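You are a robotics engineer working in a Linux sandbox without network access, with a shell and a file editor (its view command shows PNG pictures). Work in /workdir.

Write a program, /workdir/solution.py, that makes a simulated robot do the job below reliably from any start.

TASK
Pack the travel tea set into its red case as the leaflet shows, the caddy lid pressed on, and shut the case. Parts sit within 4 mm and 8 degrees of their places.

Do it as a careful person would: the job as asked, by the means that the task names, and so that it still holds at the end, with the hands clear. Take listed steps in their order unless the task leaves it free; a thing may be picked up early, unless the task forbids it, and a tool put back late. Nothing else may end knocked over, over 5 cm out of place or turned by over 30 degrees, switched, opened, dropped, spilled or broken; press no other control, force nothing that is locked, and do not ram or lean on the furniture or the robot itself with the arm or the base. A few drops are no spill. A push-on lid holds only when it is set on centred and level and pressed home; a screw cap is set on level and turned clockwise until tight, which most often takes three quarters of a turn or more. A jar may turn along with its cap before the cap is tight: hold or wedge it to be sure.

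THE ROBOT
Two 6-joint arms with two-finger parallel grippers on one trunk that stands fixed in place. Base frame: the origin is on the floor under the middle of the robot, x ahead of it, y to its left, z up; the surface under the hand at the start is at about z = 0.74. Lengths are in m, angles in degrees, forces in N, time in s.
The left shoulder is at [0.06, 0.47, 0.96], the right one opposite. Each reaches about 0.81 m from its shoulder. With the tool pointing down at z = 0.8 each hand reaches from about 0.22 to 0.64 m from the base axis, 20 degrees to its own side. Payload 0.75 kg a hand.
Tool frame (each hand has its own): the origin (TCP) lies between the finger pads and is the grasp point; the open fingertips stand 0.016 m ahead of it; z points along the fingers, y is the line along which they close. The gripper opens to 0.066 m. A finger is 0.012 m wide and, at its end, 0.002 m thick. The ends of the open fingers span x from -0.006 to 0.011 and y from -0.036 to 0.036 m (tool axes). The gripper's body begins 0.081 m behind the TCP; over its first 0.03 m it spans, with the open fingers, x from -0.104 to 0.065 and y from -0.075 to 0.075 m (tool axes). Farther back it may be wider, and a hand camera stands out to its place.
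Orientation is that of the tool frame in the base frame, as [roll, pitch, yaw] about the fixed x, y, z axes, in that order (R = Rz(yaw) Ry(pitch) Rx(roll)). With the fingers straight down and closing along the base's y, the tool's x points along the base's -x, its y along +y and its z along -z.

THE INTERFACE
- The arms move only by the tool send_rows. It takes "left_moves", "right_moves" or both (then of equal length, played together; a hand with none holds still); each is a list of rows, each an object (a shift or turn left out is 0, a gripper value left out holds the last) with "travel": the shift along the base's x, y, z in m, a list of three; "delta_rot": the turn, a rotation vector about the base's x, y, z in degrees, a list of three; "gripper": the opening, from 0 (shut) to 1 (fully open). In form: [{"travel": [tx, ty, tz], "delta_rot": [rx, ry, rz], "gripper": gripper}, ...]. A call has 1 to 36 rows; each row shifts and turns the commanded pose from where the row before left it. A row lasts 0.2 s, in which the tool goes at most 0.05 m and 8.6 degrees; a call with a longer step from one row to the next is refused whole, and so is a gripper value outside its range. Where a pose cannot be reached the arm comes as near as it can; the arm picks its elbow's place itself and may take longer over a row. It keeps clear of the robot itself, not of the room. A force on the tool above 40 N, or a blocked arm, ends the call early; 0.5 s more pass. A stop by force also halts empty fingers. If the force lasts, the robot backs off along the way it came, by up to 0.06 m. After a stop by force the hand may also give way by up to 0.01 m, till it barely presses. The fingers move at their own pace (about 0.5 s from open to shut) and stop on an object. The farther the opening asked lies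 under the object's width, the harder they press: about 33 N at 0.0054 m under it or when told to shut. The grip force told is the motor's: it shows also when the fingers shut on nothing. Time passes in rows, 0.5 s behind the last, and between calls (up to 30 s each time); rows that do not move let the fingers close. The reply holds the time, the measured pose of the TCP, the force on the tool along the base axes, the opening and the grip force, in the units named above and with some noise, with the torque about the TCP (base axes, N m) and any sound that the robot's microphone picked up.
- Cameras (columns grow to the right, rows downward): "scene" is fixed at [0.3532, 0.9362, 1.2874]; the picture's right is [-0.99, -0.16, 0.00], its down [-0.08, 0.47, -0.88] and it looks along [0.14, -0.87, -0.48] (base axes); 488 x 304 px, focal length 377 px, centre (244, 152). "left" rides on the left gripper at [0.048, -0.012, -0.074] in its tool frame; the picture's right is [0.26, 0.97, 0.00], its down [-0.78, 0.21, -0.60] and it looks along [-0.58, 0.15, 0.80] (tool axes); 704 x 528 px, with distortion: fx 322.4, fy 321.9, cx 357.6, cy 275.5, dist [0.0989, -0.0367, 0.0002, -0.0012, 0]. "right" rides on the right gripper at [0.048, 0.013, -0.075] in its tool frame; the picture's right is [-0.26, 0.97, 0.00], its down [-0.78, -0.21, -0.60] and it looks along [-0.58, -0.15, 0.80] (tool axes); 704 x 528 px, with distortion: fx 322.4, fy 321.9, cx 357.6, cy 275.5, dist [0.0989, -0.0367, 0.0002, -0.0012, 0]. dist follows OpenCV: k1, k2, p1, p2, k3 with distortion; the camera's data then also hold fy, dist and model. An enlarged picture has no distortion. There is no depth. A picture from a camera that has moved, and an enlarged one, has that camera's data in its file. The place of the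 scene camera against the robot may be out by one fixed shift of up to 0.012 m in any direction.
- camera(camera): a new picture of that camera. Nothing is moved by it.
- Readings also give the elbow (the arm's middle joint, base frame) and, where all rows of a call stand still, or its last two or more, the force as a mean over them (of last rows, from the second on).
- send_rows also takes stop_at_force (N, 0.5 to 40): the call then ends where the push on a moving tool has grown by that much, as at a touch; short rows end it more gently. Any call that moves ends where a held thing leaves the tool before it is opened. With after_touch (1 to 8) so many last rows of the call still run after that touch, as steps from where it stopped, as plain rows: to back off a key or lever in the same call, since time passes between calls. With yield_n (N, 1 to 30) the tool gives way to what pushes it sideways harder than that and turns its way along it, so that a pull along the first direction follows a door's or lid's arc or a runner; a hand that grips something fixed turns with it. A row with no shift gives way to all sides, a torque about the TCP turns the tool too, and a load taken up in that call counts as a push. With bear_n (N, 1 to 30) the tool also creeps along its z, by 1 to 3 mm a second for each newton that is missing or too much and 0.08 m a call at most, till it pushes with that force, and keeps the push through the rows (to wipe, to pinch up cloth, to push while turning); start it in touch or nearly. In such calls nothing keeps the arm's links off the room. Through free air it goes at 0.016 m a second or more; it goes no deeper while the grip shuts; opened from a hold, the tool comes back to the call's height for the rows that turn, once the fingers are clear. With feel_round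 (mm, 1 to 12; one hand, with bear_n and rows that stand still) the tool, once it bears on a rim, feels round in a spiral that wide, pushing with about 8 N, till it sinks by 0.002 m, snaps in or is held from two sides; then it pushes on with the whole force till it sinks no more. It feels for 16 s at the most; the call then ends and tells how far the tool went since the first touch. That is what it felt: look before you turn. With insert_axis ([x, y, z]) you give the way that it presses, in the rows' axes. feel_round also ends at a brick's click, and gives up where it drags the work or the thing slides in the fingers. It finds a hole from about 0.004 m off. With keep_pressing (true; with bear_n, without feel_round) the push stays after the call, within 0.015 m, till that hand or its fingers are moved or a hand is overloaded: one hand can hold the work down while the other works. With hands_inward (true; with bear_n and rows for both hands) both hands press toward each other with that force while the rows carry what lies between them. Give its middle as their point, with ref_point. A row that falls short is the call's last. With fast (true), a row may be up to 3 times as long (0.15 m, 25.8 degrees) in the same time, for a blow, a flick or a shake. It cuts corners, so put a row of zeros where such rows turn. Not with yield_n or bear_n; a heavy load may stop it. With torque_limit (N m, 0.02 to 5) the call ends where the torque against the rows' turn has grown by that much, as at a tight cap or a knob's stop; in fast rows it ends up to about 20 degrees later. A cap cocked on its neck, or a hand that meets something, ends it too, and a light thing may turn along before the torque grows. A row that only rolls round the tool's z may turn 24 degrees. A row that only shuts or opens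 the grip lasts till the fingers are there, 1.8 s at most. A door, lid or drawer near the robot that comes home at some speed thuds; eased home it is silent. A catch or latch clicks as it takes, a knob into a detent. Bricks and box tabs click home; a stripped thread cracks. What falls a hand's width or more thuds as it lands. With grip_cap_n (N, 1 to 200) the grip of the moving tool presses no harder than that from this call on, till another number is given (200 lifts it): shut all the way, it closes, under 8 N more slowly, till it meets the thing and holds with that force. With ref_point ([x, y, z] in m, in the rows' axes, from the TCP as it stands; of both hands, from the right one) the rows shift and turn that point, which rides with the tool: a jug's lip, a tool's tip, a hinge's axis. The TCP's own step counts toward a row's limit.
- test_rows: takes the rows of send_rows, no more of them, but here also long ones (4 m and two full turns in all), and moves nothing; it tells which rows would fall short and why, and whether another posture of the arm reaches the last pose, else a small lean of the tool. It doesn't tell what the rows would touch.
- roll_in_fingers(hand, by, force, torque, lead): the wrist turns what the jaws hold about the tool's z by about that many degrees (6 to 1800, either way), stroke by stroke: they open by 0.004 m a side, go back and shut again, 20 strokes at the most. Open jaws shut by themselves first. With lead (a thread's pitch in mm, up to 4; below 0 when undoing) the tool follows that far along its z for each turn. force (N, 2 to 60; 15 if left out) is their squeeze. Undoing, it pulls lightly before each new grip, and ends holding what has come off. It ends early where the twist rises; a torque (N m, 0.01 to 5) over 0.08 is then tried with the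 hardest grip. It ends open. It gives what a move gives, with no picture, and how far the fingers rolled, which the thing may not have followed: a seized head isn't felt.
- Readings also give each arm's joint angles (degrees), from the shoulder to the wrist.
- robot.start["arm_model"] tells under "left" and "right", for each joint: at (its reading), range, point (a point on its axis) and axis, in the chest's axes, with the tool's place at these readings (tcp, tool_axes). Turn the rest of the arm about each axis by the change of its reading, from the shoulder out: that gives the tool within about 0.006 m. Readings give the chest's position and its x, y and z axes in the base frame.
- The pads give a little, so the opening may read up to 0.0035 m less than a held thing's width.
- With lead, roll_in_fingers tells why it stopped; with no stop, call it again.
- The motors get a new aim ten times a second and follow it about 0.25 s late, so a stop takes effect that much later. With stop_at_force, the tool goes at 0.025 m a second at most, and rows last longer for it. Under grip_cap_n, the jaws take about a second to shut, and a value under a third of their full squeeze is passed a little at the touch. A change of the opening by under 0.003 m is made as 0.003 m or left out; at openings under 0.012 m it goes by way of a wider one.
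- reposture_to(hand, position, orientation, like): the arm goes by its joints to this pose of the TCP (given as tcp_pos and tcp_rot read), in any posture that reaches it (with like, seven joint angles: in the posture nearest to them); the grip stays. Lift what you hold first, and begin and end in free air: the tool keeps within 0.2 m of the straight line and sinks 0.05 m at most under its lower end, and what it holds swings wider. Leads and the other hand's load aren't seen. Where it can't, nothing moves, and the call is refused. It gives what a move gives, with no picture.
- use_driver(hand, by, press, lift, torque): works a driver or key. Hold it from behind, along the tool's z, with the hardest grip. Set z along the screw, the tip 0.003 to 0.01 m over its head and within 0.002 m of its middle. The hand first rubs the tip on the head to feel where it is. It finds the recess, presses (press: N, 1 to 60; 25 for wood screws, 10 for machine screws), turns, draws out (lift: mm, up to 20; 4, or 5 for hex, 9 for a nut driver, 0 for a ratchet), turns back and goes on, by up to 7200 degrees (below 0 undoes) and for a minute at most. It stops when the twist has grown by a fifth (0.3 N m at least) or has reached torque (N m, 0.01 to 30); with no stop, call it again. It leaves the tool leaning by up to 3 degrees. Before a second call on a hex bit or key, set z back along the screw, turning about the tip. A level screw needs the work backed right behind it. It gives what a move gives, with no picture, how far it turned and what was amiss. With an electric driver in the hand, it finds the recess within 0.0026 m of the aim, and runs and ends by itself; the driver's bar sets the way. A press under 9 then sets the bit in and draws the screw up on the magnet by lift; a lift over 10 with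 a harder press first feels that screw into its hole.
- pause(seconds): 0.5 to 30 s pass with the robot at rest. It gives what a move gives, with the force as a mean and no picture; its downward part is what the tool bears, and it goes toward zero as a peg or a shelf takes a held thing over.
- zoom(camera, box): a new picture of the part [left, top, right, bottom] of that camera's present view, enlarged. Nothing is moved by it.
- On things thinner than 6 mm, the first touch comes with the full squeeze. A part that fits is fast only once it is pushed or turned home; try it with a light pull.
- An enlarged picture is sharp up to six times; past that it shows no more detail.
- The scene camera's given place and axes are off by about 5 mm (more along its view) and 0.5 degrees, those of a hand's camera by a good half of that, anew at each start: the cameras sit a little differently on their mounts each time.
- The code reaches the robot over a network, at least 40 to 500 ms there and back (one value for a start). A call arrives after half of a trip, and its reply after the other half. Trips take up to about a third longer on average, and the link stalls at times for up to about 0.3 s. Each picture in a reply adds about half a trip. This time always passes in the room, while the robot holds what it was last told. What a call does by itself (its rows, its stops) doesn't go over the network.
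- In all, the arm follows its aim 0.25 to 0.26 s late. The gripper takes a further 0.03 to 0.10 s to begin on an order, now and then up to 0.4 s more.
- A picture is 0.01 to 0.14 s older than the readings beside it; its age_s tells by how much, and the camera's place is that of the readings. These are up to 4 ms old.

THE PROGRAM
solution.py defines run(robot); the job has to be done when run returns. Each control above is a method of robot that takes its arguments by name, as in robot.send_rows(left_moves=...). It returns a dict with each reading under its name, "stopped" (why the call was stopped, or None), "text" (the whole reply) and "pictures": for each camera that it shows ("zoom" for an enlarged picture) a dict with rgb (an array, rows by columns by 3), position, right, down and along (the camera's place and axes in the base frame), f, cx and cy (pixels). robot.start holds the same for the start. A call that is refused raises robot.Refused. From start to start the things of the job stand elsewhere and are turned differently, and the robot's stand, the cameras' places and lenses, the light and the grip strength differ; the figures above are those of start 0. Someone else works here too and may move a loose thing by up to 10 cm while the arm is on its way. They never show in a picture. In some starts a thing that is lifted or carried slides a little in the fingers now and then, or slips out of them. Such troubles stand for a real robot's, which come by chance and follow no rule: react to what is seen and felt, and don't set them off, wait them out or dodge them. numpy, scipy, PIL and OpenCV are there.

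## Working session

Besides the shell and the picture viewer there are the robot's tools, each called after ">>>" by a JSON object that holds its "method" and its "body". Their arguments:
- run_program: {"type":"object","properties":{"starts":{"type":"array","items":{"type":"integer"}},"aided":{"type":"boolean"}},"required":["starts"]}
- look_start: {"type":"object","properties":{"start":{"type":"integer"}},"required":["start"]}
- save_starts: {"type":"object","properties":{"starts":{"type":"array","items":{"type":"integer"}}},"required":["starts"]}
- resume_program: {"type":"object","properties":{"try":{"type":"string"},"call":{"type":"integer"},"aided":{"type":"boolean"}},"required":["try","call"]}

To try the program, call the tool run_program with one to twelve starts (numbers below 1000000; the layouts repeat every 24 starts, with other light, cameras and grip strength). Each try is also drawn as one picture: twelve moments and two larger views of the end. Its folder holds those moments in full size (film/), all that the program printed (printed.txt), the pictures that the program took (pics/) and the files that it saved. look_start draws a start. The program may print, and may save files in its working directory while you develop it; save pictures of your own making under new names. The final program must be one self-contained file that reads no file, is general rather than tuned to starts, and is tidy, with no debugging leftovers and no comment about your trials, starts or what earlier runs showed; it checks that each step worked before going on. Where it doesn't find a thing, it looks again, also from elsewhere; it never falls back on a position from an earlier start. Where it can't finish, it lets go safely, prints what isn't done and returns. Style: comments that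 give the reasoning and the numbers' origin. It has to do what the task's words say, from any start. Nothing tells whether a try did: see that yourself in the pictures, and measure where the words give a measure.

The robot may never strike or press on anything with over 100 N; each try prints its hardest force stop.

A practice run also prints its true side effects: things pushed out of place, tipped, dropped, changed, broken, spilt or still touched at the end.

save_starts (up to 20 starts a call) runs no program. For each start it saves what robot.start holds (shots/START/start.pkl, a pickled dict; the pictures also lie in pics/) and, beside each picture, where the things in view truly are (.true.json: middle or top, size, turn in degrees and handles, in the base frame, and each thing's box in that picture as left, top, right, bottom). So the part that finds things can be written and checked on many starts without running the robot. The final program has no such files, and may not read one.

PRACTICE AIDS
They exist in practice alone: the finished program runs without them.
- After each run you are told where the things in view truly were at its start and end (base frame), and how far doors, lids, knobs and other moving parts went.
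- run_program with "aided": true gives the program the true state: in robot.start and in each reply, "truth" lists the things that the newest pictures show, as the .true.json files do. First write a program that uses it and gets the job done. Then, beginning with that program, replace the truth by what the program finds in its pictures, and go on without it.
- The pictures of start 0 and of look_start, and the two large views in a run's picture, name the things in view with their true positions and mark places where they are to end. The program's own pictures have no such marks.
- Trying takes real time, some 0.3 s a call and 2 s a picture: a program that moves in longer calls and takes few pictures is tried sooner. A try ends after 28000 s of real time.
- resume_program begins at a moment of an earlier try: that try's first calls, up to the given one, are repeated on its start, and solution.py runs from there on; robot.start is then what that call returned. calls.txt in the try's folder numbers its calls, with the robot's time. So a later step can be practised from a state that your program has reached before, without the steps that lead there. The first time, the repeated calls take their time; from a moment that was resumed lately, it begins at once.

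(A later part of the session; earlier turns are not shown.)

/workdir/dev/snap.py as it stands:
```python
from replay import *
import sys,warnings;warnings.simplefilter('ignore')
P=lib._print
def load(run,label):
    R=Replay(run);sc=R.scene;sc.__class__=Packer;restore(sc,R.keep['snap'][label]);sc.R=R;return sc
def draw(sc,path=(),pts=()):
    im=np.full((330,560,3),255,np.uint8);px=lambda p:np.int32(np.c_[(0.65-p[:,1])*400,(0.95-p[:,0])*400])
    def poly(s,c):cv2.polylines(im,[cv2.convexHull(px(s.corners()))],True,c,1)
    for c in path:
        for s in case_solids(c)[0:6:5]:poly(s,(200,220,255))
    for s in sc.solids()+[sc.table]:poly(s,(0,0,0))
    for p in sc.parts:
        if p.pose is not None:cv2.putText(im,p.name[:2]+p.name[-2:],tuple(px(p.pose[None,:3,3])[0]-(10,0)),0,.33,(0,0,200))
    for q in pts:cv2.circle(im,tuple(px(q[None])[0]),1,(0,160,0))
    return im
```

```bash
cd /workdir && cat src/80_watching.py src/50_finding.py
```

```text
# ---------------------------------------------------------------- seeing things again

class Watcher(Planner):
    """Keeps the scene up to date, as things slide, fall or are moved by someone else."""

    def hide(self, view, outline, pose, without):
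        """Masks whatever stands between the camera and an outline."""
        points = carry(pose, outline[:, 0]) + 3 * MM * UP       # clear of what it stands on
        return view.mask([solid for solid in self.solids(without + ['lost'])
                          if solid.hides(view.eye[:3, 3], points).any()])

    def nearest_first(self, place):
        """The arms, first the one that more easily looks at a place."""
        return sorted(self.arms, key=lambda arm: norm(place - arm.shoulder) - 0.15 * (arm is self.busy))

    # -- the case

    def fit_case(self, view):
        self.hide(view, FOAM_OUTLINE, self.case, ['tray'])
        return Fit([view], FOAM_OUTLINE, self.case, [3 * MM, 3 * MM, 0.5 * MM, 0.1 * DEG, 0.1 * DEG, DEG],
                   (12, 8, 5, 3, 2), signed=True)

    def see_case(self, view):
        """Finds the foam as this camera sees it from here, if it shows at all."""
        fit = self.fit_case(view)
        shown('case', view, FOAM_OUTLINE, fit, as_six(inverse(self.case) @ fit.pose))  #DEV
        if fit.seen >= 20:
            if fit.share < 0.4:
                raise Trouble('the case is not where it was')
            self.put_case(fit.pose)

    def anchored(self, views):
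        """Copies of the views, each with its camera's pose made to agree with the foam that it shows."""
        views = [copy.copy(view) for view in views]
        for view in views:
            fit = self.fit_case(view)
            if fit.hits > 30 and fit.share > 0.5:
                view.eye = self.case @ inverse(fit.pose) @ view.eye
        return views

    def find_case_again(self):
        """Looks at the whole case from some way off, for where it stands and how far its lid is open."""
        for arm in self.nearest_first(self.case[:3, 3]) * 3:
            for view in self.scan(arm, carry(self.case, FOAM_OUTLINE[::4, 0]), 1, (0.25, 0.45)):
                fits = [self.fit_case(view)]
                for guess in search_case(view.mask([]))[:4] if fits[0].share < 0.7 else []:
                    with self.supposing(case=upright((*guess.pose[:2, 3], FOAM_TOP), yaw_of(guess.pose))):
                        fits.append(self.fit_case(view))
                fit = max(fits, key=lambda fit: fit.hits)
                shown('case', view, FOAM_OUTLINE, fit, as_six(inverse(self.case) @ fit.pose))  #DEV
                if fit.hits > 30 and fit.share > 0.55:
                    return self.put_case(fit.pose)
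        raise Trouble('the case cannot be made out')

    def see_lid(self):
        """Finds how far the lid is open."""
        outline, angles = lid_outline(), np.arange(0, LID_OPEN + DEG, DEG)
        points = carry(lid_pose(self.case, self.lid_angle), outline[::5, 0]) + 0.02 * UP
        views = [view.mask([]) for view in self.scan(self.busy, points, 2, (0.25, 0.45))]
        if not views:
            raise Trouble('the lid cannot be seen')
        lid = inverse(self.case) @ ranked(views, outline, lid_pose(self.case, angles), 3)[0]
        self.lid_angle = tilt_of(lid)
        note('lid at', self.lid_angle / DEG)  #DEV

    # -- the parts

    def lose(self, part):
        """Notes that a part is not where it was. Returns the trouble that this is."""
        part.lost_at, part.pose, part.packed = np.r_[part.pose[:2, 3], TABLE], None, False
        return Trouble(f'the {part.name} is not where it was')

    def feel_held(self, arm):
        """The pads give by up to 3.5 mm; fingers that have shut twice as far are empty."""
        part = arm.held
        part.pose = arm.tool @ arm.hold
        if arm.opening < max(arm.width - 7 * MM, 0.5 * MM):
            arm.held = None
            raise self.lose(part)

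    def see_held(self, view):
        """Finds how the part lies in the fingers, where it may have slid or swung. Tells whether it could."""
        arm, part = view.arm, view.arm.held
        self.feel_held(arm)
        pad = view.tool @ frame(PAD)
        in_pad = frame(-PAD) @ arm.hold
        outline = moved(part.edges(), in_pad)
        fits = []
        for reach in (1, 3):
            moves = small_move(grid(span(3 * reach, 1) * MM, (0,), span(4 * reach, 1) * MM,
                                    (0,), span(9 * reach, 1.5) * DEG, (0,)))
            fits.append(locate([view.mask([])], outline, pad @ moves, 2, [2 * MM] * 3 + [2 * DEG, 5 * DEG, 2 * DEG]))
            if fits[-1].share > 0.6:
                break
        fit = max(fits, key=lambda fit: fit.hits)
        shown('held', view, outline, fit, as_six(inverse(pad) @ fit.pose))  #DEV
        if fit.share > 0.35:
            part.pose = fit.pose @ in_pad
            arm.hold = inverse(view.tool) @ part.pose
        return fit.share > 0.35

    def fit_home(self, views, part, within):
        """Fits a part as sitting right down in its seat, up to that far from where it is thought to be."""
        outline, shifts = part.edges(sunk=True), span(within, MM)
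        home = upright((*part.pose[:2, 3], part.seat(self.case)[2, 3]), yaw_of(part.pose))
        for view in views:
            self.hide(view, outline, home, [part] + self.supports(part, home))
        fit = locate(views, outline, home @ frame(grid(shifts, shifts, (0,))), 1.5,
                     [within, within, 0.1 * MM, 0.1 * DEG, 0.1 * DEG, 3 * DEG])
        shown(part.name, views[0], outline, fit, as_six(inverse(part.seat(self.case)) @ fit.pose))  #DEV
        return fit

    def fit_seated(self, views, part):
        """Fits a part at its seat: as being home, unless it clearly stands proud or askew."""
        home = self.fit_home(views, part, 4 * MM)
        moves = small_move(grid(*[span(4, 2) * MM] * 2, np.arange(0, 9, 2) * MM, *[span(8, 4) * DEG] * 2, (0,)))
        free = locate(views, part.edges(sunk=True), home.pose @ moves, 2, [2 * MM] * 3 + [3 * DEG] * 3)
        if free.hits > 1.2 * home.hits and free.pose[2, 3] > home.pose[2, 3] - MM:
            shown(part.name, views[0], part.edges(sunk=True), free, as_six(inverse(part.seat(self.case)) @ free.pose))  #DEV
            return free
        return home

    def see_part(self, views, part):
        """Finds a part near where it was."""
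        if self.supports(part, part.pose):
            fit = self.fit_seated(views, part)
        else:
            fit = fit_standing([self.hide(view, part.outline, part.pose, [part]) for view in views],
                               part, part.pose, afresh=False)
            shown(part.name, views[0], part.edges(), fit, as_six(inverse(part.pose) @ fit.pose))  #DEV
        # A part that is there bears out over half of its outline, the wood's grain about a third.
        if fit.share < 0.45 or off_colour(views, part, fit.pose) > 0.28:
            note('hue', off_colour(views, part, fit.pose))  #DEV
            raise self.lose(part)
        part.pose = fit.pose

    def see_spout(self, part):
        """Finds which way a seated part's spout points, from above, where it stands out from the foam."""
        views = self.anchored(self.scan(self.busy, carry(part.pose, part.edges(sunk=True)[::4, 0]), 2, (0.14, 0.22)))
        if views:
            self.see_part(views, part)
            part.pose = turned_to_spout(views, part, part.pose)
            note('spout', wrap(yaw_of(part.pose) - yaw_of(self.case)) / DEG, yaw_of(part.pose) / DEG, [t['yaw'] for t in truth_of(part.name)])  #DEV

    def review(self, view, but=None):
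        """Checks the loose parts that a view shows well, since any of them may have been moved."""
        for part in self.loose_parts():
            ray = view.eye[:3, 3] - part.pose[:3, 3] - part.height * UP
            if part is not but and norm(ray) < 0.3 and ray[2] > 0.4 * norm(ray):
                if self.hide(view, part.outline, part.pose, [part]).trace(part.outline, part.pose)[2].mean() > 0.4:
                    self.see_part([view], part)

    def find_lost(self):
        """Looks for the parts that have gone, round about where they were and then ever further."""
        for radius in (0.14, 0.14, 0.3, 0.3, 1.0):
            lost = [part for part in self.parts if part.pose is None]
            if not lost:
                return
            middle = lost[0].lost_at
            points = middle + grid(span(radius, 0.02), span(radius, 0.02), (0.03,))
            points = points[(norm(points - middle) < radius) & (self.table.distance(points) < 0)]
            arms = self.nearest_first(middle)[:1 if radius < 0.2 else 2]
            views = [view for arm in arms for view in self.scan(arm, points, 3 if radius < 1 else 7, (0.2, 0.4))]
            if views:
                for part in lost:           # it may be in its seat after all
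                    if norm((part.seat(self.case)[:3, 3] - part.lost_at)[:2]) < 0.03:
                        part.pose = part.seat(self.case)
                        with contextlib.suppress(Trouble):
                            self.see_part(self.anchored(views), part)
                self.identify(views, Chart(points.min(0) - 0.08, points.max(0) + 0.08, 1.5 * MM))
        if lost[0].pose is None:
            raise Trouble(f'the {lost[0].name} is nowhere to be seen')


def foam_colour(view, case):
    """The logarithms of the foam's colour in a view that shows it."""
    places = grid(span(FOAM_HALF[0], 0.01), span(FOAM_HALF[1], 0.01), (0,))
    return np.median(view.colours(carry(case, places[foam_pattern(places[:, :2]) > 0])), 0)


# ---------------------------------------------------------------- finding the other things

STANDING = [0.01, 0.01, 1 * MM, 0.1 * DEG, 0.1 * DEG, 5 * DEG]     # the spread of a thing on a known level


def search_leaflet(views):
    """The pose in which the leaflet covers the most paper in all views, or None."""
    chart = Chart((0.4, -1.0), (1.25, 1.0), 6 * MM)
    rows = []
    for share in np.linspace(0.02, 0.98, 5):
        row = line(LEAFLET * (-1, share, share), LEAFLET * (1, share, share), chart.cell)
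        paper = 0
        for view in views:
            colours, seen = chart.draw(view, TABLE + row[0, 0, 2])
            colours -= view.arm.white
            # Paper is bluer than foam and wood by 0.15 or more, and twice as bright as the walls.
            white = np.minimum((colours[..., 2] - colours[..., 0] - 0.06) / 0.04, (colours[..., 2] + 0.35) / 0.1)
            paper += seen * np.tanh(cv2.morphologyEx(white, cv2.MORPH_CLOSE, np.ones((9, 9))))     # over the print
        rows.append((row, paper))
    yaws = np.arange(-180, 0, 2) * DEG
    scores = np.array([sum(correlate(paper, chart.kernel(moved(row, upright((0, 0, 0), yaw)))) for row, paper in rows)
                       for yaw in yaws])
    corners = LEAFLET * [(-1, 0, 0), (1, 0, 0), (1, 1, 1), (-1, 1, 1)]
    outline = np.concatenate([line(corners[k], corners[k - 1], 0.01) for k in range(4)])
    fit = max((Fit(views, outline, upright((*chart.places[i, j], TABLE), yaws[scores[:, i, j].argmax()]),
                   STANDING, (20, 20, 14, 8, 5), signed=True) for i, j in chart.peaks(scores.max(0), 4)),
              key=lambda fit: fit.hits)
    note('leaflet', scores.max() / 5, fit.hits, fit.share, fit.pose[:3, 3] / MM, yaw_of(fit.pose) / DEG)  #DEV
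    return fit.pose if fit.hits > 60 and fit.share > 0.35 else None


def search_table(views):
    """The table's top as a solid: the rectangle that takes in the most wood and the least else."""
    chart = Chart((0.05, -0.9), (1.2, 0.72), 4 * MM)
    wood = np.zeros(chart.places.shape[:2], np.float32)
    for view in views:
        colours, seen = chart.draw(view, TABLE)
        warmth = colours[..., 0] - colours[..., 2]
        central = (seen > 0) & np.all(np.abs(chart.places - (0.55, 0)) < (0.2, 0.55), -1)
        if central.sum() > 1000:            # red over blue is 0.25 lower on walls and floor
            wood += seen * np.tanh((warmth - np.median(warmth[central]) + 0.125) / 0.04)

    def best_run(values):
        sums = np.r_[0, np.cumsum(values - 1e-3)]
        end = np.argmax(sums - np.minimum.accumulate(sums))
        return slice(np.argmin(sums[:end + 1]), end)

    tops = []
    for yaw in span(10, 0.5) * DEG:
        turned = sample(wood, ((chart.places @ turn('z', -yaw)[:2, :2] - chart.places[0, 0]) / chart.cell)[..., ::-1])
        xs = slice(len(wood) // 3, len(wood) * 2 // 3)
        for _ in range(2):
            ys = best_run(turned[xs].sum(0))
            xs = best_run(turned[:, ys].sum(1))
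        low, high = chart.places[xs.start, ys.start], chart.places[xs.stop - 1, ys.stop - 1]
        tops.append((turned[xs, ys].sum(), Solid.between(upright((0, 0, TABLE), yaw), (*low, -1), (*high, 1))))
    return max(tops, key=lambda top: top[0])[1]


def walls_round(table):
    """Walls stand 2 cm off the table's edges; all but the robot's side are taken to have one."""
    x, y = table.half[:2] + 15 * MM
    return [Solid.between(table.pose, (*low, -1), (*high, 1))
            for low, high in (((x, -2), (2, 2)), ((-2, y), (2, 2)), ((-2, -2), (2, -y)))]


def off_colour(views, part, pose):
    """How far the hue seen at that pose is from the part's."""
    widest = part.shape[part.shape[:, 0].argmax()]
    points = carry(pose, grid(span(0.7, 0.14), span(0.7, 0.14), (0.5, 0.7, 0.9)) * widest[[0, -2, -1]])
    colours = np.concatenate([view.colours(points) - view.arm.white for view in views])
    if len(colours) == 0:
        return 1.0
    return norm(np.median(colours[:, ::2] - colours[:, 1:2], 0) - HUES[part.kind])


def search_parts(views, parts, chart, floor=TABLE):
    """Poses in which such parts may stand on that floor, as (score, kind, pose), the likeliest first."""
    edges_at = functools.cache(lambda z: chart.edges(views, floor + z))
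    finds = []
    for part in {part.kind: part for part in parts}.values():
        if part.is_bar:
            top, yaws = part.outline[part.outline[:, 0, 2] >= part.height], np.arange(0, 180, 3) * DEG
            scores = np.array([chart.match(edges_at(part.height), moved(top, upright((0, 0, 0), yaw))) for yaw in yaws])
        else:
            yaws = [0.0]
            scores = np.average([[chart.match(edges_at(z), circle(radius, 0, count=128))] for radius, z in part.rims],
                                0, [radius for radius, _ in part.rims])
        for i, j in chart.peaks(scores.max(0), 14):
            pose = upright((*chart.places[i, j], floor), yaws[scores[:, i, j].argmax()])
            # Gloss shifts a hue by up to 0.1; those of different stuffs lie 0.2 or more apart.
            finds.append((scores[:, i, j].max() - 2 * max(off_colour(views, part, pose) - 0.08, 0), part.kind, pose))
    return sorted((find for find in finds if find[0] > 0.2), key=lambda find: -find[0])


def turned_to_spout(views, part, pose):
    return ranked(views, part.spout, pose @ upright((0, 0, 0), np.arange(360) * DEG), 1.5)[0]


def fit_standing(views, part, guess, afresh=True):
    """Fits a part that stands upright near the guess; afresh, it may be any way round."""
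    outline = part.outline
    nearest = min(norm(view.eye[:3, 3] - guess[:3, 3]) for view in views)
    width = np.clip(1.5 * MM * views[0].lens.focal[0] / nearest, 1, 4)
    shifts = span(6 * MM, 1.5 * MM)
    if part.is_bar:
        across = small_move(grid((0,), shifts, (0,), (0,), (0,), span(6, 1.5) * DEG))
        guess = locate(views, outline, guess @ across, width, STANDING).pose
        # Only the ends tell how far along the bar lies, and which way round.
        along = small_move(grid(span(28 if afresh else 8, 1) * MM, (0,), (0,), (0,), (0,), (0, afresh * np.pi)))
        guess = ranked(views, outline[np.abs(outline[:, 1, 0]) < 0.5], guess @ along, 1.5)[0]
    else:
        guess = locate(views, outline, guess @ frame(grid(shifts, shifts, (0,))), width, STANDING).pose
    if afresh and part.spout is not None:
        guess = turned_to_spout(views, part, guess)
    return Fit(views, part.edges(), guess, STANDING, (3, 2))
```

```bash
cd /workdir && cat src/40_vision.py
```

```text
# ---------------------------------------------------------------- pictures

class Lens:
    def __init__(self, picture):
        self.focal = np.array([picture['f'], picture.get('fy', picture['f'])])
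        self.centre = np.array([picture['cx'], picture['cy']]) - 0.5     # from pixel edges to indices
        self.distortion = np.array(picture.get('dist', np.zeros(5)), float)
        self.shape = picture['rgb'].shape[:2]

    def pixels(self, points):
        """Where points in the camera's frame appear."""
        depth = np.maximum(points[..., 2], 2 * MM)
        x, y = points[..., 0] / depth, points[..., 1] / depth
        k1, k2, p1, p2, k3 = self.distortion
        r2 = np.minimum(x * x + y * y, 2.2)     # the formula only holds up to the picture's corners
        gain = 1 + r2 * (k1 + r2 * (k2 + r2 * k3))
        near_x, near_y = np.clip(x, -1.5, 1.5), np.clip(y, -1.5, 1.5)
        return np.stack([x * gain + 2 * p1 * near_x * near_y + p2 * (r2 + 2 * near_x ** 2),
                         y * gain + 2 * p2 * near_x * near_y + p1 * (r2 + 2 * near_y ** 2)],
                        -1) * self.focal + self.centre

    def free_of(self, bodies):
        """A mask of the pixels that none of these convex bodies (their corners) covers."""
        mask = np.ones(self.shape, np.uint8)
        for corners in bodies:
            ahead, behind = corners[corners[:, 2] >= 5 * MM], corners[corners[:, 2] < 5 * MM]
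            if len(ahead) == 0:
                continue
            # What lies behind the camera is cut off.
            share = (ahead[:, None, 2:] - 5 * MM) / (ahead[:, None, 2:] - behind[:, 2:])
            cuts = (ahead[:, None] + share * (behind - ahead[:, None])).reshape(-1, 3)
            hull = cv2.convexHull(np.round(self.pixels(np.r_[ahead, cuts])).astype(np.int32))
            cv2.fillConvexPoly(mask, hull, 0)
        return cv2.erode(mask, np.ones((7, 7), np.uint8), borderValue=0)


def camera_pose(picture):
    axes = np.c_[picture['right'], picture['down'], picture['along']]
    return frame(picture['position'], Rotation.from_matrix(axes).as_matrix())


def sample(image, pixels):
    """The image's values at the pixels; zero outside it."""
    flat = pixels.reshape(-1, 2).astype(np.float32)
    padded = np.resize(flat, (-(-len(flat) // 1000), 1000, 2))      # remap takes a map of limited sides
    values = cv2.remap(image, padded, None, cv2.INTER_LINEAR)
    return values.reshape(-1, *image.shape[2:])[:len(flat)].reshape(pixels.shape[:-1] + image.shape[2:])


def strength(change, signed):
    """How strong an edge is; signed, only one that gets brighter counts."""
    return change[..., 1] if signed else norm(change) / np.sqrt(3)


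def finger_bodies(arm):
    """The two fingers' corners in the frame of the hand's camera."""
    to_eye = inverse(arm.eye) @ arm.tool
    return [carry(to_eye, finger_corners(arm.opening, side, levels))
            for side in (-1, 1) for levels in ((-0.5, 56), (56, 66, 74))]


class View:
    """A new picture from a hand's camera, with the calibrated pose that it was taken from."""

    def __init__(self, arm):
        picture = arm.robot.camera(camera=arm.side)['pictures'][arm.side]
        # The arm creeps on after a move, so its pose is taken from the picture's own data.
        arm.joints = arm.joints_for(camera_pose(picture) @ inverse(arm.mount), 0 * arm.errors)
        self.arm, self.lens, self.joints = arm, arm.lens, arm.joints
        self.eye, self.tool = arm.eye, arm.tool
        self.fingers = finger_bodies(arm)
        self.free = self.lens.free_of(self.fingers)
        if arm.held:
            arm.held.pose = self.tool @ arm.hold
        # Edges are judged by ratios, which are the same in light and in shade. The 12 grey
        # levels keep the grain of dark places down.
        self.image = cv2.GaussianBlur(np.asarray(picture['rgb'], np.float32), (0, 0), 0.9) + 12

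    def pixels(self, points):
        return self.lens.pixels((points - self.eye[:3, 3]) @ self.eye[:3, :3])

    def mask(self, solids):
        """From now on, leaves out what these solids and the fingers cover."""
        to_eye = inverse(self.eye)
        self.free = self.lens.free_of(self.fingers + [carry(to_eye, solid.corners()) for solid in solids])
        return self

    def colours(self, points):
        """The logarithms of the colours at those of the points that can be seen."""
        pixels = self.pixels(points)
        return np.log(sample(self.image, pixels)[sample(self.free, pixels) > 0])

    def trace(self, outline, pose):
        """An outline's pixels, the unit normals there, and which of its samples can be seen."""
        back = np.swapaxes(pose[..., :3, :3], -1, -2)
        points = carry(pose, outline[:, 0])
        pixels = self.pixels(points)
        along = self.pixels(points + 1e-4 * outline[:, 1] @ back) - pixels
        normals = along[..., ::-1] * [-1, 1] / (norm(along)[..., None] + 1e-12)
        faces = np.sum((self.eye[:3, 3] - points) * (outline[:, 2] @ back), -1) > 0
        return pixels, normals, faces & (sample(self.free, pixels) > 0)

    def change(self, pixels, normals, width):
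        """By what share each colour changes across each pixel.

        The pixels come in rows, each of which is held against its mean brightness.
        """
        after, before = (sample(self.image, pixels + side * width * normals) for side in (1, -1))
        return 2 * (after - before) / (np.mean(after + before, -2, keepdims=True) + 1)

    def edges_near(self, outline, pose, reach, signed):
        """Looks across the outline, up to reach pixels, for the strongest edge at each sample."""
        pixels, normals, seen = self.trace(outline, pose)
        offsets = span(reach + 0.5, 0.5)
        # Five probes side by side, over 3 mm of the edge, even out the grain.
        abreast = self.pixels(carry(pose, outline[:, 0] + span(1.4, 0.7)[:, None, None] * MM * outline[:, 1]))
        probes = abreast[:, :, None] + offsets[:, None] * normals[:, None]
        steps = strength(self.change(probes, normals[:, None], 1.0).mean(0), signed) * sample(self.free, probes[2])
        best = np.argmax(steps * (1 - 0.4 * (offsets / offsets[-1]) ** 2), 1)
        inner = np.clip(best, 1, len(offsets) - 2)
        before, peak, after = (steps[np.arange(len(best)), inner + k] for k in (-1, 0, 1))
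        offset = offsets[inner] + 0.25 * np.clip((before - after) / (before - 2 * peak + after - 1e-9), -2, 2)
        found = seen & (best == inner) & (peak > 0.035)     # above the grain
        return pixels + offset[:, None] * normals, normals, found, seen


class Fit:
    """An outline laid on the edges in some views: its pose, and how many samples bear it out.

    spread tells how far the pose may be from the guess, along and about the guess's own axes.
    """

    def __init__(self, views, outline, guess, spread, reaches=(4, 3, 2), signed=False):
        six, spread = np.zeros(6), np.array(spread, float)
        for reach in reaches:
            edges = [view.edges_near(outline, guess @ small_move(six), reach, signed) for view in views]
            for _ in range(3):              # Gauss-Newton steps in which stray edges count for little
                poses = guess @ small_move(six + np.r_[np.zeros((1, 6)), 1e-5 * np.eye(6)])
                gaps = np.concatenate([
                    np.sum((view.pixels(carry(poses, outline[found, 0])) - at[found]) * normals[found], -1)
                    for view, (at, normals, found, _) in zip(views, edges)], 1)
                slopes = (gaps[1:] - gaps[0]) / 1e-5
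                weighted = slopes / (1 + (gaps[0] / (0.25 * reach)) ** 2)
                # Doubt is the pose's covariance if each sample were a pixel off.
                self.doubt = np.linalg.inv(weighted @ slopes.T + np.diag(spread ** -2))
                six -= self.doubt @ (weighted @ gaps[0] + six / spread ** 2)
        self.pose = guess @ small_move(six)
        self.seen = sum(int(edge[3].sum()) for edge in edges)
        # An edge bears the outline out if it lies within a pixel of it, or 0.4 mm from close by.
        nearest = min(norm(view.eye[:3, 3] - self.pose[:3, 3]) for view in views)
        self.hits = int(np.sum(np.abs(gaps[0]) < max(0.9, 0.4 * MM * views[0].lens.focal[0] / nearest)))
        self.share = self.hits / max(self.seen, 1)


def ranked(views, outline, poses, width):
    """Many poses, first those in which the outline lies on the most edges, give or take width pixels."""
    total, count = np.zeros(len(poses)), np.zeros(len(poses))
    for view in views:
        for first in range(0, len(poses), 1500):
            some = slice(first, first + 1500)
            pixels, normals, seen = view.trace(outline, poses[some])
            steps = strength(view.change(pixels[..., None, :], normals[..., None, :], width), False)[..., 0]
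            total[some] += np.sum(seen * steps / (steps + 0.15), 1)
            count[some] += seen.sum(1)
    return poses[np.argsort(-total / (count + 0.3 * len(outline)))]


def locate(views, outline, poses, width, spread):
    """The best fit from any of the likeliest poses; a single start may take a rim's one side for the other."""
    fits, guesses = [], ranked(views, outline[::2], poses, width)[:200]
    while len(guesses) and len(fits) < 3 + 9 // len(views) and not (fits and fits[-1].share > 0.8):
        fits.append(Fit(views, outline, guesses[0], spread, (width + 1.5, 2.5, 2)))
        points = carry(guesses, outline[::8, 0])
        guesses = guesses[norm(points - points[0]).max(1) > 1.6 * MM]       # closer ones would end the same
    return max(fits, key=lambda fit: fit.hits)


class Chart:
    """A level patch of the room, onto which pictures are drawn as seen from straight above."""

    def __init__(self, low, high, cell):
        self.cell = cell
        xs, ys = (np.arange(low[k], high[k], cell) for k in (0, 1))
        self.places = grid(xs, ys).reshape(len(xs), len(ys), 2)

    def draw(self, view, z):
        """The logarithms of the view's colours at height z, and where they could be seen."""
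        pixels = view.pixels(np.dstack([self.places, np.full(self.places.shape[:2], z)])).astype(np.float32)
        return (np.log(cv2.remap(view.image, pixels, None, cv2.INTER_LINEAR, borderMode=cv2.BORDER_REPLICATE)),
                cv2.remap(view.free, pixels, None, cv2.INTER_NEAREST).astype(np.float32))

    def edges(self, views, z):
        """The views' edges at height z, added up: cosine and sine of twice their bearing, and the weight.

        Only edges that truly lie at that height fall on the same cells in all views.
        """
        total = np.zeros((3, *self.places.shape[:2]), np.float32)
        for view in views:
            colours, seen = self.draw(view, z)
            dy, dx = (cv2.Sobel(colours, -1, *order, scale=1 / 8) for order in ((1, 0), (0, 1)))
            xx, yy, xy = (cv2.transform(product, np.ones((1, 3)) / 3) for product in (dx * dx, dy * dy, dx * dy))
            height = view.eye[2, 3] - z
            far = np.hypot(norm(self.places - view.eye[:2, 3]), height)
            weight = seen * np.minimum(1, 0.25 * height / far ** 2) ** 2    # less where pixels are coarse
            total += weight * np.array([xx - yy, 2 * xy, xx + yy + 0.002]) / (xx + yy + 0.002)
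        return total

    def kernel(self, outline, values=1):
        """A level outline as a kernel for correlate, which then gives a mean over its samples."""
        half = int(np.abs(outline[:, 0, :2]).max() / self.cell) + 2
        kernel = np.zeros((2 * half + 1, 2 * half + 1))
        np.add.at(kernel, tuple((np.round(outline[:, 0, :2] / self.cell).astype(int) + half).T), values)
        return kernel / len(outline)

    def match(self, edges, outline):
        """For a level outline laid on each cell: how well the edges follow it, from -1 to 1."""
        bearing = 2 * np.arctan2(outline[:, 1, 0], -outline[:, 1, 1])
        cos, sin, weight = (correlate(layer, self.kernel(outline, values))
                            for layer, values in zip(edges, (np.cos(bearing), np.sin(bearing), 1)))
        return (cos + sin) / (weight + 0.25)

    def peaks(self, score, count):
        """The cells of the highest peaks."""
        tops = np.where(score == cv2.dilate(score, np.ones((15, 15))), score, -1)
        return list(zip(*np.unravel_index(np.argsort(-tops, None)[:count], score.shape)))


def correlate(layer, kernel):
    return cv2.filter2D(layer.astype(np.float32), -1, kernel.astype(np.float32), borderType=cv2.BORDER_CONSTANT)


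# ---------------------------------------------------------------- finding the case

ANY_POSE = [0.03] * 3 + [8 * DEG] * 3       # a spread that covers an uncalibrated camera


def foam_pattern(places):
    """1 on the bright foam, -1 in its cut-outs and on the red rim, 0 beyond the case."""
    foam = np.all(np.abs(places) < FOAM_HALF, -1)
    for hole in HOLES.values():
        foam &= norm(places - hole[:2]) > hole[2]
    for slot in SLOTS.values():
        foam &= np.any(np.abs(places - slot[:2]) > slot[2:4], -1)
    return (2.0 * foam - 1) * np.all(np.abs(places) < CASE_HALF, -1)


def search_case(view):
    """Looks for the foam all over a view. Returns the likeliest fits, the best first."""
    chart = Chart((0.1, -0.6), (1.0, 0.6), 4 * MM)
    colours, seen = chart.draw(view, FOAM_TOP)
    around = cv2.GaussianBlur(colours[..., 1] * seen, (0, 0), 7) / (cv2.GaussianBlur(seen, (0, 0), 7) + 1e-3)
    contrast = np.tanh((colours[..., 1] - around) / 0.15) * seen
    side = span(0.196, chart.cell)
    offsets = grid(side, side).reshape(len(side), len(side), 2)
    guesses = []
    for yaw in np.arange(0, 360, 5) * DEG:
        score = correlate(contrast, foam_pattern(offsets @ turn('z', yaw)[:2, :2]))
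        guesses.append((score.max(), yaw, *chart.places.reshape(-1, 2)[score.argmax()]))
    fits = [Fit([view], FOAM_OUTLINE, upright((x, y, FOAM_TOP), yaw), ANY_POSE,
                (widest, widest, 10, 8, 5, 3, 3), signed=True)
            for _, yaw, x, y in sorted(guesses, reverse=True)[:5] for widest in (10, 20)]
    return sorted(fits, key=lambda fit: -fit.hits)
```

```bash
cd /workdir && cat src/60_scene.py; cat dev/build.py dev/x12.py dev/t66.py
```

```text
# ---------------------------------------------------------------- the scene and moving in it

SKY = TABLE + 0.30                          # the open lid and the leaflet stay below this
LOW_THINGS = Solid.between(np.eye(4), (0.15, -0.9, TABLE), (1.1, 0.9, TABLE + 0.07))    # wherever the parts stand
SIGHTING_NOISE = np.array([0.25 * MM] * 3 + [0.07 * DEG] * 3)   # mostly the readings' rounding


class Scene:
    """What is known of the things on the table, and how the arms get about among them."""

    def __init__(self, robot):
        self.robot = robot
        self.arms = [Arm(robot, 'right'), Arm(robot, 'left')]
        # The robot's own deck, and each arm's foot and waist on it.
        self.body = [Solid.between(np.eye(4), (-0.3, -0.6, TABLE), (0.176, 0.6, 0.838))] + [
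            Solid.between(frame(arm.shoulder), (-radius, -radius, -0.13), (radius, radius, top), True)
            for arm in self.arms for radius, top in ((0.11, -0.1), (0.065, 0.05))]
        self.case = None
        self.lid_angle = LID_OPEN
        self.parts = tea_set()
        # Until the table has been surveyed, all that might stand on it counts as being there,
        # and the hands keep within the width of the robot's own stand.
        self.fixtures = [Solid.between(np.eye(4), (0.15, -0.9, TABLE), (1.1, 0.9, SKY - 0.02))]
        self.table = Solid.between(np.eye(4), (0.2, -0.6, 0), (0.85, 0.6, 2))
        self.busy = self.arms[0]            # the arm that was last sent somewhere
        self.random = np.random.default_rng(0)

    def solids(self, without=()):
        solids = self.body + self.fixtures + walls_round(self.table)
        if self.case is not None:
            tray, *lid, handle = case_solids(self.case, self.lid_angle)
            for name, pieces in (('tray', [tray]), ('lid', lid), ('handle', [handle])):
                solids += pieces * (name not in without)
        for part in self.parts:
            if part.pose is not None and part not in without:
                solids += part.solids()
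            elif part.pose is None and part.lost_at is not None and 'lost' not in without:
                size = 0.1 + part.radius
                solids.append(Solid.between(frame(part.lost_at), (-size, -size, 0), (size, size, part.height), True))
        return solids

    def put_case(self, pose):
        """Notes a new pose of the case; what is packed goes along with it."""
        pose = upright(pose[:3, 3], yaw_of(pose))
        for part in self.parts:
            if part.packed:
                part.pose = pose @ inverse(self.case) @ part.pose
        self.case = pose

    @contextlib.contextmanager
    def supposing(self, case=None, lid_angle=None, gone=(), more=()):
        """For planning: the scene with the case or its lid elsewhere, some parts gone or more solids."""
        before = self.case, self.lid_angle, self.fixtures, [part.pose for part in self.parts]
        if case is not None:
            self.put_case(case)
        if lid_angle is not None:
            self.lid_angle = lid_angle
        self.fixtures = self.fixtures + list(more)
        for part in gone:
            part.pose = None
        try:
            yield
        finally:
            self.case, self.lid_angle, self.fixtures, poses = before
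            for part, pose in zip(self.parts, poses):
                part.pose = pose

    def loose_parts(self):
        return [part for part in self.parts if part.pose is not None and not part.packed
                and all(part is not arm.held for arm in self.arms)]

    # -- paths

    @staticmethod
    def polar(arm, tool):
        """A tool pose as heading, range and height from the shoulder, swing off plumb, and roll."""
        x, y, _ = tool[:3, 3] - arm.shoulder
        heading = np.arctan2(y, x)
        rotation = turn('z', -heading) @ tool[:3, :3] @ DOWN
        return np.r_[heading, np.hypot(x, y), tool[2, 3], Rotation.from_matrix(rotation).as_euler('YXZ')]

    @staticmethod
    def sweep(arm, stations):
        """Tool poses through polar stations. Such a way stays in reach and never overwinds the wrist."""
        per_step = np.array([2.4 * DEG, 0.02, 0.02, 4 * DEG, 4 * DEG, 4 * DEG])
        polars = np.concatenate([np.linspace(a, b, 2 * int(norm((b - a) / per_step) / 2) + 3)[1:]
                                 for a, b in zip(stations, stations[1:]) if np.any(a != b)])
        heading, reach, z, pitch, lean, roll = polars.T
        place = np.c_[arm.shoulder[0] + reach * np.cos(heading), arm.shoulder[1] + reach * np.sin(heading), z]
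        return frame(place, turn('z', heading) @ turn('y', pitch) @ turn('x', lean) @ turn('z', roll) @ DOWN)

    def detours(self, start, goal):
        """Lists of stations from start to goal, the low and short ones first."""
        yield [start, goal]
        for z in np.arange(max(start[2], goal[2]), SKY + 0.12, 0.02):
            above = [np.r_[end[:2], z, end[3:]] for end in (start, goal)]
            yield [start, *above, goal]
            for reach in (0.5, 0.42, 0.34):
                if reach < max(start[1], goal[1]):
                    drawn_in = [np.r_[end[0], min(reach, end[1]), end[2:]] for end in above]
                    lifted = [np.r_[end[:2], min(z, end[2] + 0.08), end[3:]] for end in (start, goal)]
                    yield [start, lifted[0], *drawn_in, lifted[1], goal]
        scatter = np.array([0.2, 0.06, 0.03, 0.2, 0.1, 0.5])
        for _ in range(250):
            lift = np.r_[0, 0, self.random.uniform(0, 0.1), 0, 0, 0]
            middle = [end + lift + scatter * self.random.normal((0, -1, 1, 0, 0, 0)) for end in (start, goal)]
            yield [start, start + lift / 2, *middle, goal + lift / 2, goal]

    def route(self, arm, tool, opening):
        """The lowest way to a tool pose that keeps clear of everything."""
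        solids = self.solids(without=[arm.held])
        load = arm.held.corners(arm.hold) if arm.held else None
        ends = np.array([arm.tool, tool])
        at_ends = arm.clearance(ends, solids, opening, load)
        least_leeway = min(0.0, *arm.leeway(ends)) - 0.3 * DEG
        best, best_lack = None, 8 * MM
        for stations in self.detours(self.polar(arm, ends[0]), self.polar(arm, tool)):
            tools = self.sweep(arm, stations)
            if arm.leeway(tools).min() < least_leeway or np.abs(np.diff(arm.joints_for(tools), axis=0)).max() > 1:
                continue
            # The moving arm strays by about 1 cm; less room will do only where an end has less.
            from_ends = norm(tools[:, None, :3, 3] - ends[:, :3, 3])
            wanted = np.minimum(18 * MM, (at_ends - MM + 0.1 * from_ends).min(1))
            lack = np.max(wanted - arm.clearance(tools, solids, opening, load))
            if lack < best_lack:
                best, best_lack = tools[1::2], lack
            if lack <= 0:
                break
        if best is None:
            raise Trouble(f'the {arm.side} arm has no clear way')
        return best

    def travel(self, arm, tool, opening=None):
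        """Moves a hand through free air, the other arm first out of its way."""
        for other in self.arms:
            if other is not arm and self.in_the_way(other, arm, tool):
                self.park(other)
        self.busy = arm
        arm.follow(self.route(arm, tool, max(arm.opening, opening or 0)), opening, 0.6 if arm.held else 1.0)

    @staticmethod
    def in_the_way(other, arm, tool):
        """Hands are 0.12 m in radius; the idle one keeps twice that and more to its own side."""
        furthest = max(other.outward * tool[1, 3], other.outward * arm.tool[1, 3])
        return other.outward * other.tool[1, 3] < min(furthest + 0.32, 0.45)

    def park(self, arm):
        """Draws the hand back to before its own shoulder."""
        tools = frame(grid((arm.shoulder[0] + 0.24,), (arm.shoulder[1],), (TABLE + 0.18, SKY + 0.04)), DOWN)
        low_is_free = arm.clearance(tools, self.solids(), arm.opening)[0] > 0.03
        self.busy = arm
        arm.follow(self.route(arm, tools[0 if low_is_free else 1], arm.opening))

    # -- choosing where to look from

    def viewpoints(self, arm, targets, distances, count=500):
        """Random reachable and free tool poses from which the camera points at one of the targets."""
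        uniform = self.random.uniform
        targets = targets[self.random.integers(len(targets), size=count)]
        heading = np.arctan2(*(targets - arm.shoulder).T[1::-1]) + uniform(-110, 110, count) * DEG
        rotations = tool_rotation(heading, uniform(-30, 35, count) * DEG, uniform(-30, 30, count) * DEG)
        # The picture is free of the fingers above its middle.
        sight = carry(inverse(arm.tool) @ arm.eye, uniform(*distances, (count, 1)) * [0, -0.28, 0.96])
        tools = frame(targets - (rotations @ sight[..., None])[..., 0], rotations)
        tools = tools[(arm.leeway(tools) > 4 * DEG) & (tools[:, 2, 3] > TABLE + 0.06) & (tools[:, 0, 3] > 0.2)]
        load = arm.held.corners(arm.hold) if arm.held else None
        return tools[arm.clearance(tools, self.solids(without=[arm.held]), FULL_OPEN, load) > 30 * MM]

    def sight_of(self, arm, tools, points):
        """For each tool pose and point, 0 if it is hidden, else the sine of the view's steepness."""
        eyes = tools @ inverse(arm.tool) @ arm.eye
        free = arm.lens.free_of(finger_bodies(arm))
        free = cv2.erode(free, np.ones((25, 25), np.uint8), borderValue=0)
        seen = sample(free, arm.lens.pixels(carry(inverse(eyes), points))) > 0
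        if self.case is not None:
            lid = Solid.between(lid_pose(self.case, self.lid_angle), (-CASE_HALF[0], -2 * CASE_HALF[1], 0),
                                (CASE_HALF[0], 0, LID_DEPTH))
            seen &= ~lid.hides(eyes[:, None, :3, 3], points)
        rays = eyes[:, None, :3, 3] - points
        return seen * rays[..., 2] / norm(rays)

    def tour(self, arm, tools):
        """Visits the tool poses, always the nearest next, and yields a view from each."""
        tools = list(tools)
        while tools:
            ways = [np.abs(arm.joints_for(tool) - arm.joints).max() for tool in tools]
            try:
                self.travel(arm, tools.pop(int(np.argmin(ways))), None if arm.held else FULL_OPEN)
            except Trouble as trouble:
                print('A view is left out:', trouble)
                continue
            view = View(arm)
            yield view.mask(case_solids(self.case, self.lid_angle)[1:] + (arm.held.solids() if arm.held else []))

    def scan(self, arm, points, count, distances, earlier=()):
        """Up to count views that, with the earlier ones, show each point twice or more, steeply."""
        def worth_of(who, poses):
            ranges = norm((poses @ inverse(who.tool) @ who.eye)[:, None, :3, 3] - points)
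            return self.sight_of(who, poses, points) ** 2 * np.minimum(1, 0.35 / ranges)

        tools = self.viewpoints(arm, points, distances, 2500) if len(points) else []
        if len(tools) == 0:
            return []
        eyes, worth = (tools @ inverse(arm.tool) @ arm.eye)[:, :3, 3], worth_of(arm, tools)
        # Views that need little twist of the wrist are quicker to reach.
        ease = 1 - 0.12 * np.abs(arm.joints_for(tools)[:, 5] - arm.joints[5])
        covered, chosen = sum((worth_of(view.arm, view.tool[None])[0] for view in earlier), np.zeros(len(points))), []
        for _ in range(count):
            chosen.append(int(np.argmax(ease * (worth @ np.exp(-2 * covered)))))
            covered += worth[chosen[-1]]
            ease = ease * np.minimum(1, norm(eyes - eyes[chosen[-1]]) / 0.07)   # apart, they give depth
        return list(self.tour(arm, tools[sorted(set(chosen))]))

    # -- finding things

    def look_round(self, earlier):
        """Views of the whole table from both hands, most of all of what the earlier ones missed."""
        points = grid(np.arange(0.22, 0.82, 0.035), span(0.65, 0.035), (TABLE + 0.02,))
        points = points[case_solids(self.case)[0].distance(points) > 0.01]
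        return [view for arm in self.arms[::-1]
                for view in self.scan(arm, points[arm.outward * (points[:, 1] - self.case[1, 3]) > -0.03],
                                      7, (0.25, 0.5), earlier)]

    def survey(self):
        """Finds the table's edges, the leaflet and all parts."""
        views = []
        for _ in range(4):
            views += self.look_round(views)
            self.table, leaflet = search_table(views), search_leaflet(views)
            self.identify(views, Chart((0.18, -0.75), (0.9, 0.7), 1.5 * MM))
            missing = [part.name for part in self.parts if part.pose is None]
            if leaflet is not None:
                self.fixtures = [leaflet_solid(leaflet)] + [LOW_THINGS] * bool(missing)
                if not missing:
                    return
        raise Trouble('not found: ' + ', '.join(missing or ['leaflet']))

    def identify(self, views, chart):
        """Gives each part whose place isn't known the likeliest find that no other part stands on."""
        finds = []
        for score, kind, pose in search_parts(views, [part for part in self.parts if part.pose is None], chart):
            fit = fit_standing(views, next(part for part in self.parts if part.kind == kind), pose)
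            finds.append((score * fit.share, kind, fit.pose))
            note('find', kind, score, fit.share, fit.pose[:3, 3] / MM)  #DEV
        for score, kind, pose in sorted(finds, key=lambda find: -find[0]):
            wanted = [part for part in self.parts if part.kind == kind and part.pose is None]
            taken = case_solids(self.case)[:1] + [solid for part in self.parts if part.pose is not None
                                                  for solid in part.solids()]
            if wanted and score > 0.1 and min(solid.distance(pose[:3, 3] + 0.01 * UP) for solid in taken) > 7 * MM:
                wanted[0].pose, wanted[0].lost_at = pose, None
                note('taken', kind, score)  #DEV

    # -- calibration

    def calibrate(self):
        """Finds the case, and from views of it each arm's errors."""
        sightings = []
        for arm in self.arms:
            if arm.tool[2, 3] < SKY + 0.04:
                arm.follow(frame((*arm.tool[:2, 3], SKY + 0.05), DOWN))
        for arm in self.arms:
            view, fit = self.find_case(arm)
            self.case = upright((*fit.pose[:2, 3], FOAM_TOP), yaw_of(fit.pose))
            sightings.append((arm, view.joints, inverse(view.eye) @ fit.pose))
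            self.adjust(sightings)
            whites = [foam_colour(view, fit.pose)]
            # Of tall things only the leaflet is left, which stands behind the parts.
            self.fixtures = [LOW_THINGS, Solid.between(np.eye(4), (0.62, -0.9, TABLE), (1.1, 0.9, SKY - 0.03))]
            for _ in range(4):
                missing = 11 - sum(sighting[0] is arm for sighting in sightings)
                for view in self.tour(arm, self.telling_views(arm, sightings, min(missing, 7))):
                    fit = Fit([view], FOAM_OUTLINE, self.case, ANY_POSE, (10, 8, 5, 3, 3), signed=True)
                    if fit.share < 0.8:
                        fit = search_case(view)[0]
                    if fit.hits > 150 and fit.share > 0.7:
                        sightings.append((arm, view.joints, inverse(view.eye) @ fit.pose))
                        self.adjust(sightings)
                        whites.append(foam_colour(view, fit.pose))
            arm.white = np.median(whites, 0)
            if len(whites) < 6:
                raise Trouble(f'the {arm.side} hand cannot see the case well enough')

    def find_case(self, arm):
        """Looks from one place after another until the foam shows. Returns the view and the fit."""
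        targets = grid(np.arange(0.35, 0.7, 0.05), span(0.25, 0.05), (FOAM_TOP,))
        for attempt in range(12):
            view = View(arm)
            fit = search_case(view)[0]
            # Turned end for end, the outline still finds the border, but no more than a third of its edges.
            if fit.hits > 170 and fit.share > 0.5:
                return view, fit
            if self.case is not None and attempt < 4:
                wanted = carry(self.case, FOAM_OUTLINE[::4, 0])
            else:
                wanted = targets[norm(targets - targets[self.random.integers(len(targets))]) < 0.25]
            tools = self.viewpoints(arm, wanted, (0.3, 0.55), 1500)
            if len(tools):
                self.travel(arm, tools[np.argmax(self.sight_of(arm, tools, wanted).sum(1))])
        raise Trouble('the case is nowhere to be seen')

    def telling_views(self, arm, sightings, count):
        """Tool poses with a good view of the foam, picked to tell the most about the arm's errors."""
        if count <= 0:
            return []
        edges = carry(self.case, FOAM_OUTLINE[::4, 0])
        tools = self.viewpoints(arm, (edges + 2 * self.case[:3, 3]) / 3, (0.17, 0.48), 4000)
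        sight = self.sight_of(arm, tools, edges)
        tools = tools[np.argsort(-np.minimum(sight, 0.7).mean(1))[:max(len(tools) // 3, 20)]]
        known = [joints for who, joints, _ in sightings if who is arm]
        joints = np.r_[known, arm.joints_for(tools)]
        seen_as = inverse(arm.eye_at(joints, arm.errors)) @ self.case
        slopes = np.stack([as_six(inverse(self.case) @ arm.eye_at(joints, arm.errors + 0.01 * change) @ seen_as)
                           for change in np.diag(ERROR_SPREAD)], 1) / (0.01 * SIGHTING_NOISE)
        gains = slopes @ np.swapaxes(slopes, 1, 2)
        information = np.eye(len(ERROR_SPREAD)) + gains[:len(known)].sum(0)
        chosen = []
        for _ in range(min(count, len(tools))):
            chosen.append(int(np.argmax(np.linalg.slogdet(information + gains[len(known):])[1])))
            information = information + gains[len(known) + chosen[-1]]
        return tools[sorted(set(chosen))]

    def adjust(self, sightings):
        """Finds the arms' errors and the case's pose that best explain all sightings of the foam."""
        size = len(ERROR_SPREAD)

        def misfit(values):
            case = upright((*values[-3:-1], FOAM_TOP), values[-1])
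            gaps = []
            for arm, errors in zip(self.arms, values[:-3].reshape(2, size)):
                gaps.append(errors / ERROR_SPREAD)
                own = [sighting[1:] for sighting in sightings if sighting[0] is arm]
                if own:
                    joints, seen_as = map(np.array, zip(*own))
                    gaps.append(np.ravel(as_six(inverse(case) @ arm.eye_at(joints, errors) @ seen_as)
                                         / SIGHTING_NOISE))
                    # The fingertips are known to lie within some millimetres of their reading.
                    true, read = (arm.links(joints[0], share * errors)[1][:3, 3] for share in (1, 0))
                    gaps.append((true - read) / (7 * MM))
            return np.concatenate(gaps)

        start = np.r_[self.arms[0].errors, self.arms[1].errors, self.case[:2, 3], yaw_of(self.case)]
        result = least_squares(misfit, start, x_scale=np.r_[ERROR_SPREAD, ERROR_SPREAD, 0.01, 0.01, 0.05],
                               loss='soft_l1', f_scale=3, max_nfev=25)
        self.arms[0].errors, self.arms[1].errors = result.x[:-3].reshape(2, size)
        self.case = upright((*result.x[-3:-1], FOAM_TOP), result.x[-1])
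        if len(sightings) % 11 == 0: note('adjust', len(sightings), rms=np.sqrt(np.mean(result.fun ** 2)), case=result.x[-3:] / [MM, MM, DEG])  #DEV
#!/usr/bin/env python3
# build.py [final | experiment-file]
import glob,sys
src=''.join(open(f).read() for f in sorted(glob.glob('/workdir/src/[0-9]*.py')))
if sys.argv[1:]==['final']:
    src=''.join(l for l in src.splitlines(True) if '#DEV' not in l).rstrip()+'\n'
else:
    src+=open('/workdir/dev/devhead.py').read()
    open('/workdir/dev/lib.py','w').write(src)
    if sys.argv[1:]:src+=open(sys.argv[1]).read()
    src+='\n_run=run\ndef run(robot): dev_run(_run,robot)\n'
open('/workdir/solution.py','w').write(src);compile(src,'solution.py','exec');print(len(src.splitlines()),'lines')
def find_resume(robot):
    import glob
    now=robot.start
    for f in sorted(glob.glob('/workdir/runs/%s_start*'%FROM)):
        for l in open(f+'/notes.txt'):
            if '=====' in l and abs(float(l.split()[-1])-now['clock'])<0.35:
                label=l.split('===== ')[1].rsplit(' t ',1)[0]
                sc=resumed(Packer,robot,f.split('/')[-1],label)
                for a in sc.arms:a.read(now)
                for p in sc.parts:p.snapped=p.packed and p.snaps
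                note('resumed',f,label);return sc,label
FROM='023'
def run(robot):
    sc,label=find_resume(robot)
    try:
        sc.insist(sc.inspect)
    except Trouble as t: print('Not',t)
    try:
        sc.insist(sc.shut)
    except Trouble as t: print('Not',t)
    sc.clear_hands()
# per seating: tilt, attempts, first aim error, height left
from snap import *
import collections
E=collections.defaultdict(list)
for f in [f for r in sys.argv[1:] for f in sorted(glob.glob(f'/workdir/runs/{r}_start*'))]:
    R=Replay(f);F=R.keep['fits'];lows=R.keep.get('low',[]);n=0
    for k,(c,label,pts,pose,hits,share) in enumerate(F[:-1]):
        if label=='held' and F[k+1][0]==c and F[k+1][1]=='case':
            a=next(a for a in R.keep['snap'][c]['arms'] if a['held'] is not None);part=R.scene.parts[a['held']]
            pp=pose@frame(-PAD)@a['hold'];bel=inverse(F[k+1][3])@pp@frame((0,{'teapot':-.007,'jug':-.005}.get(part.name,0),part.height/2))
            T=R.log[c][2].get('truth',[]);tc=[t for t in T if t['name']=='tea case'];tp=[t for t in T if t['name']==NAMES[part.kind]]
            err=min([norm((bel[:3,3]-carry(inverse(upright((*tc[0]['centre'][:2],.77),tc[0]['yaw']*DEG)),np.array([t['centre']]))[0])[:2]) for t in tp],default=np.nan)/MM if tc else np.nan
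            nxt=next((g for g in F[k+2:] if g[1] in('held',part.name)),None)
            if nxt is None:continue
            n+=1
            if n==1:e0=err
            if nxt[1]!='held':
                left=-[l for m,l in lows if m<=nxt[0]][-1][-1][2]/MM;g=inverse(a['hold']);tilt=np.arcsin(g[2,0])/DEG
                E[part.kind].append((round(-tilt/5)*5,n,e0,left));n=0
for k,v in E.items():
    v=np.array(sorted(v));P(k,len(v),'left',fmt(np.percentile(v[:,3],[0,50,90,100]).round(1)),' '.join(f"{t:.0f}:"+''.join('%d'%min(x,9) for x in v[v[:,0]==t,1])+'(%.1f)'%np.nanmax(v[v[:,0]==t,2]) for t in np.unique(v[:,0])))
```

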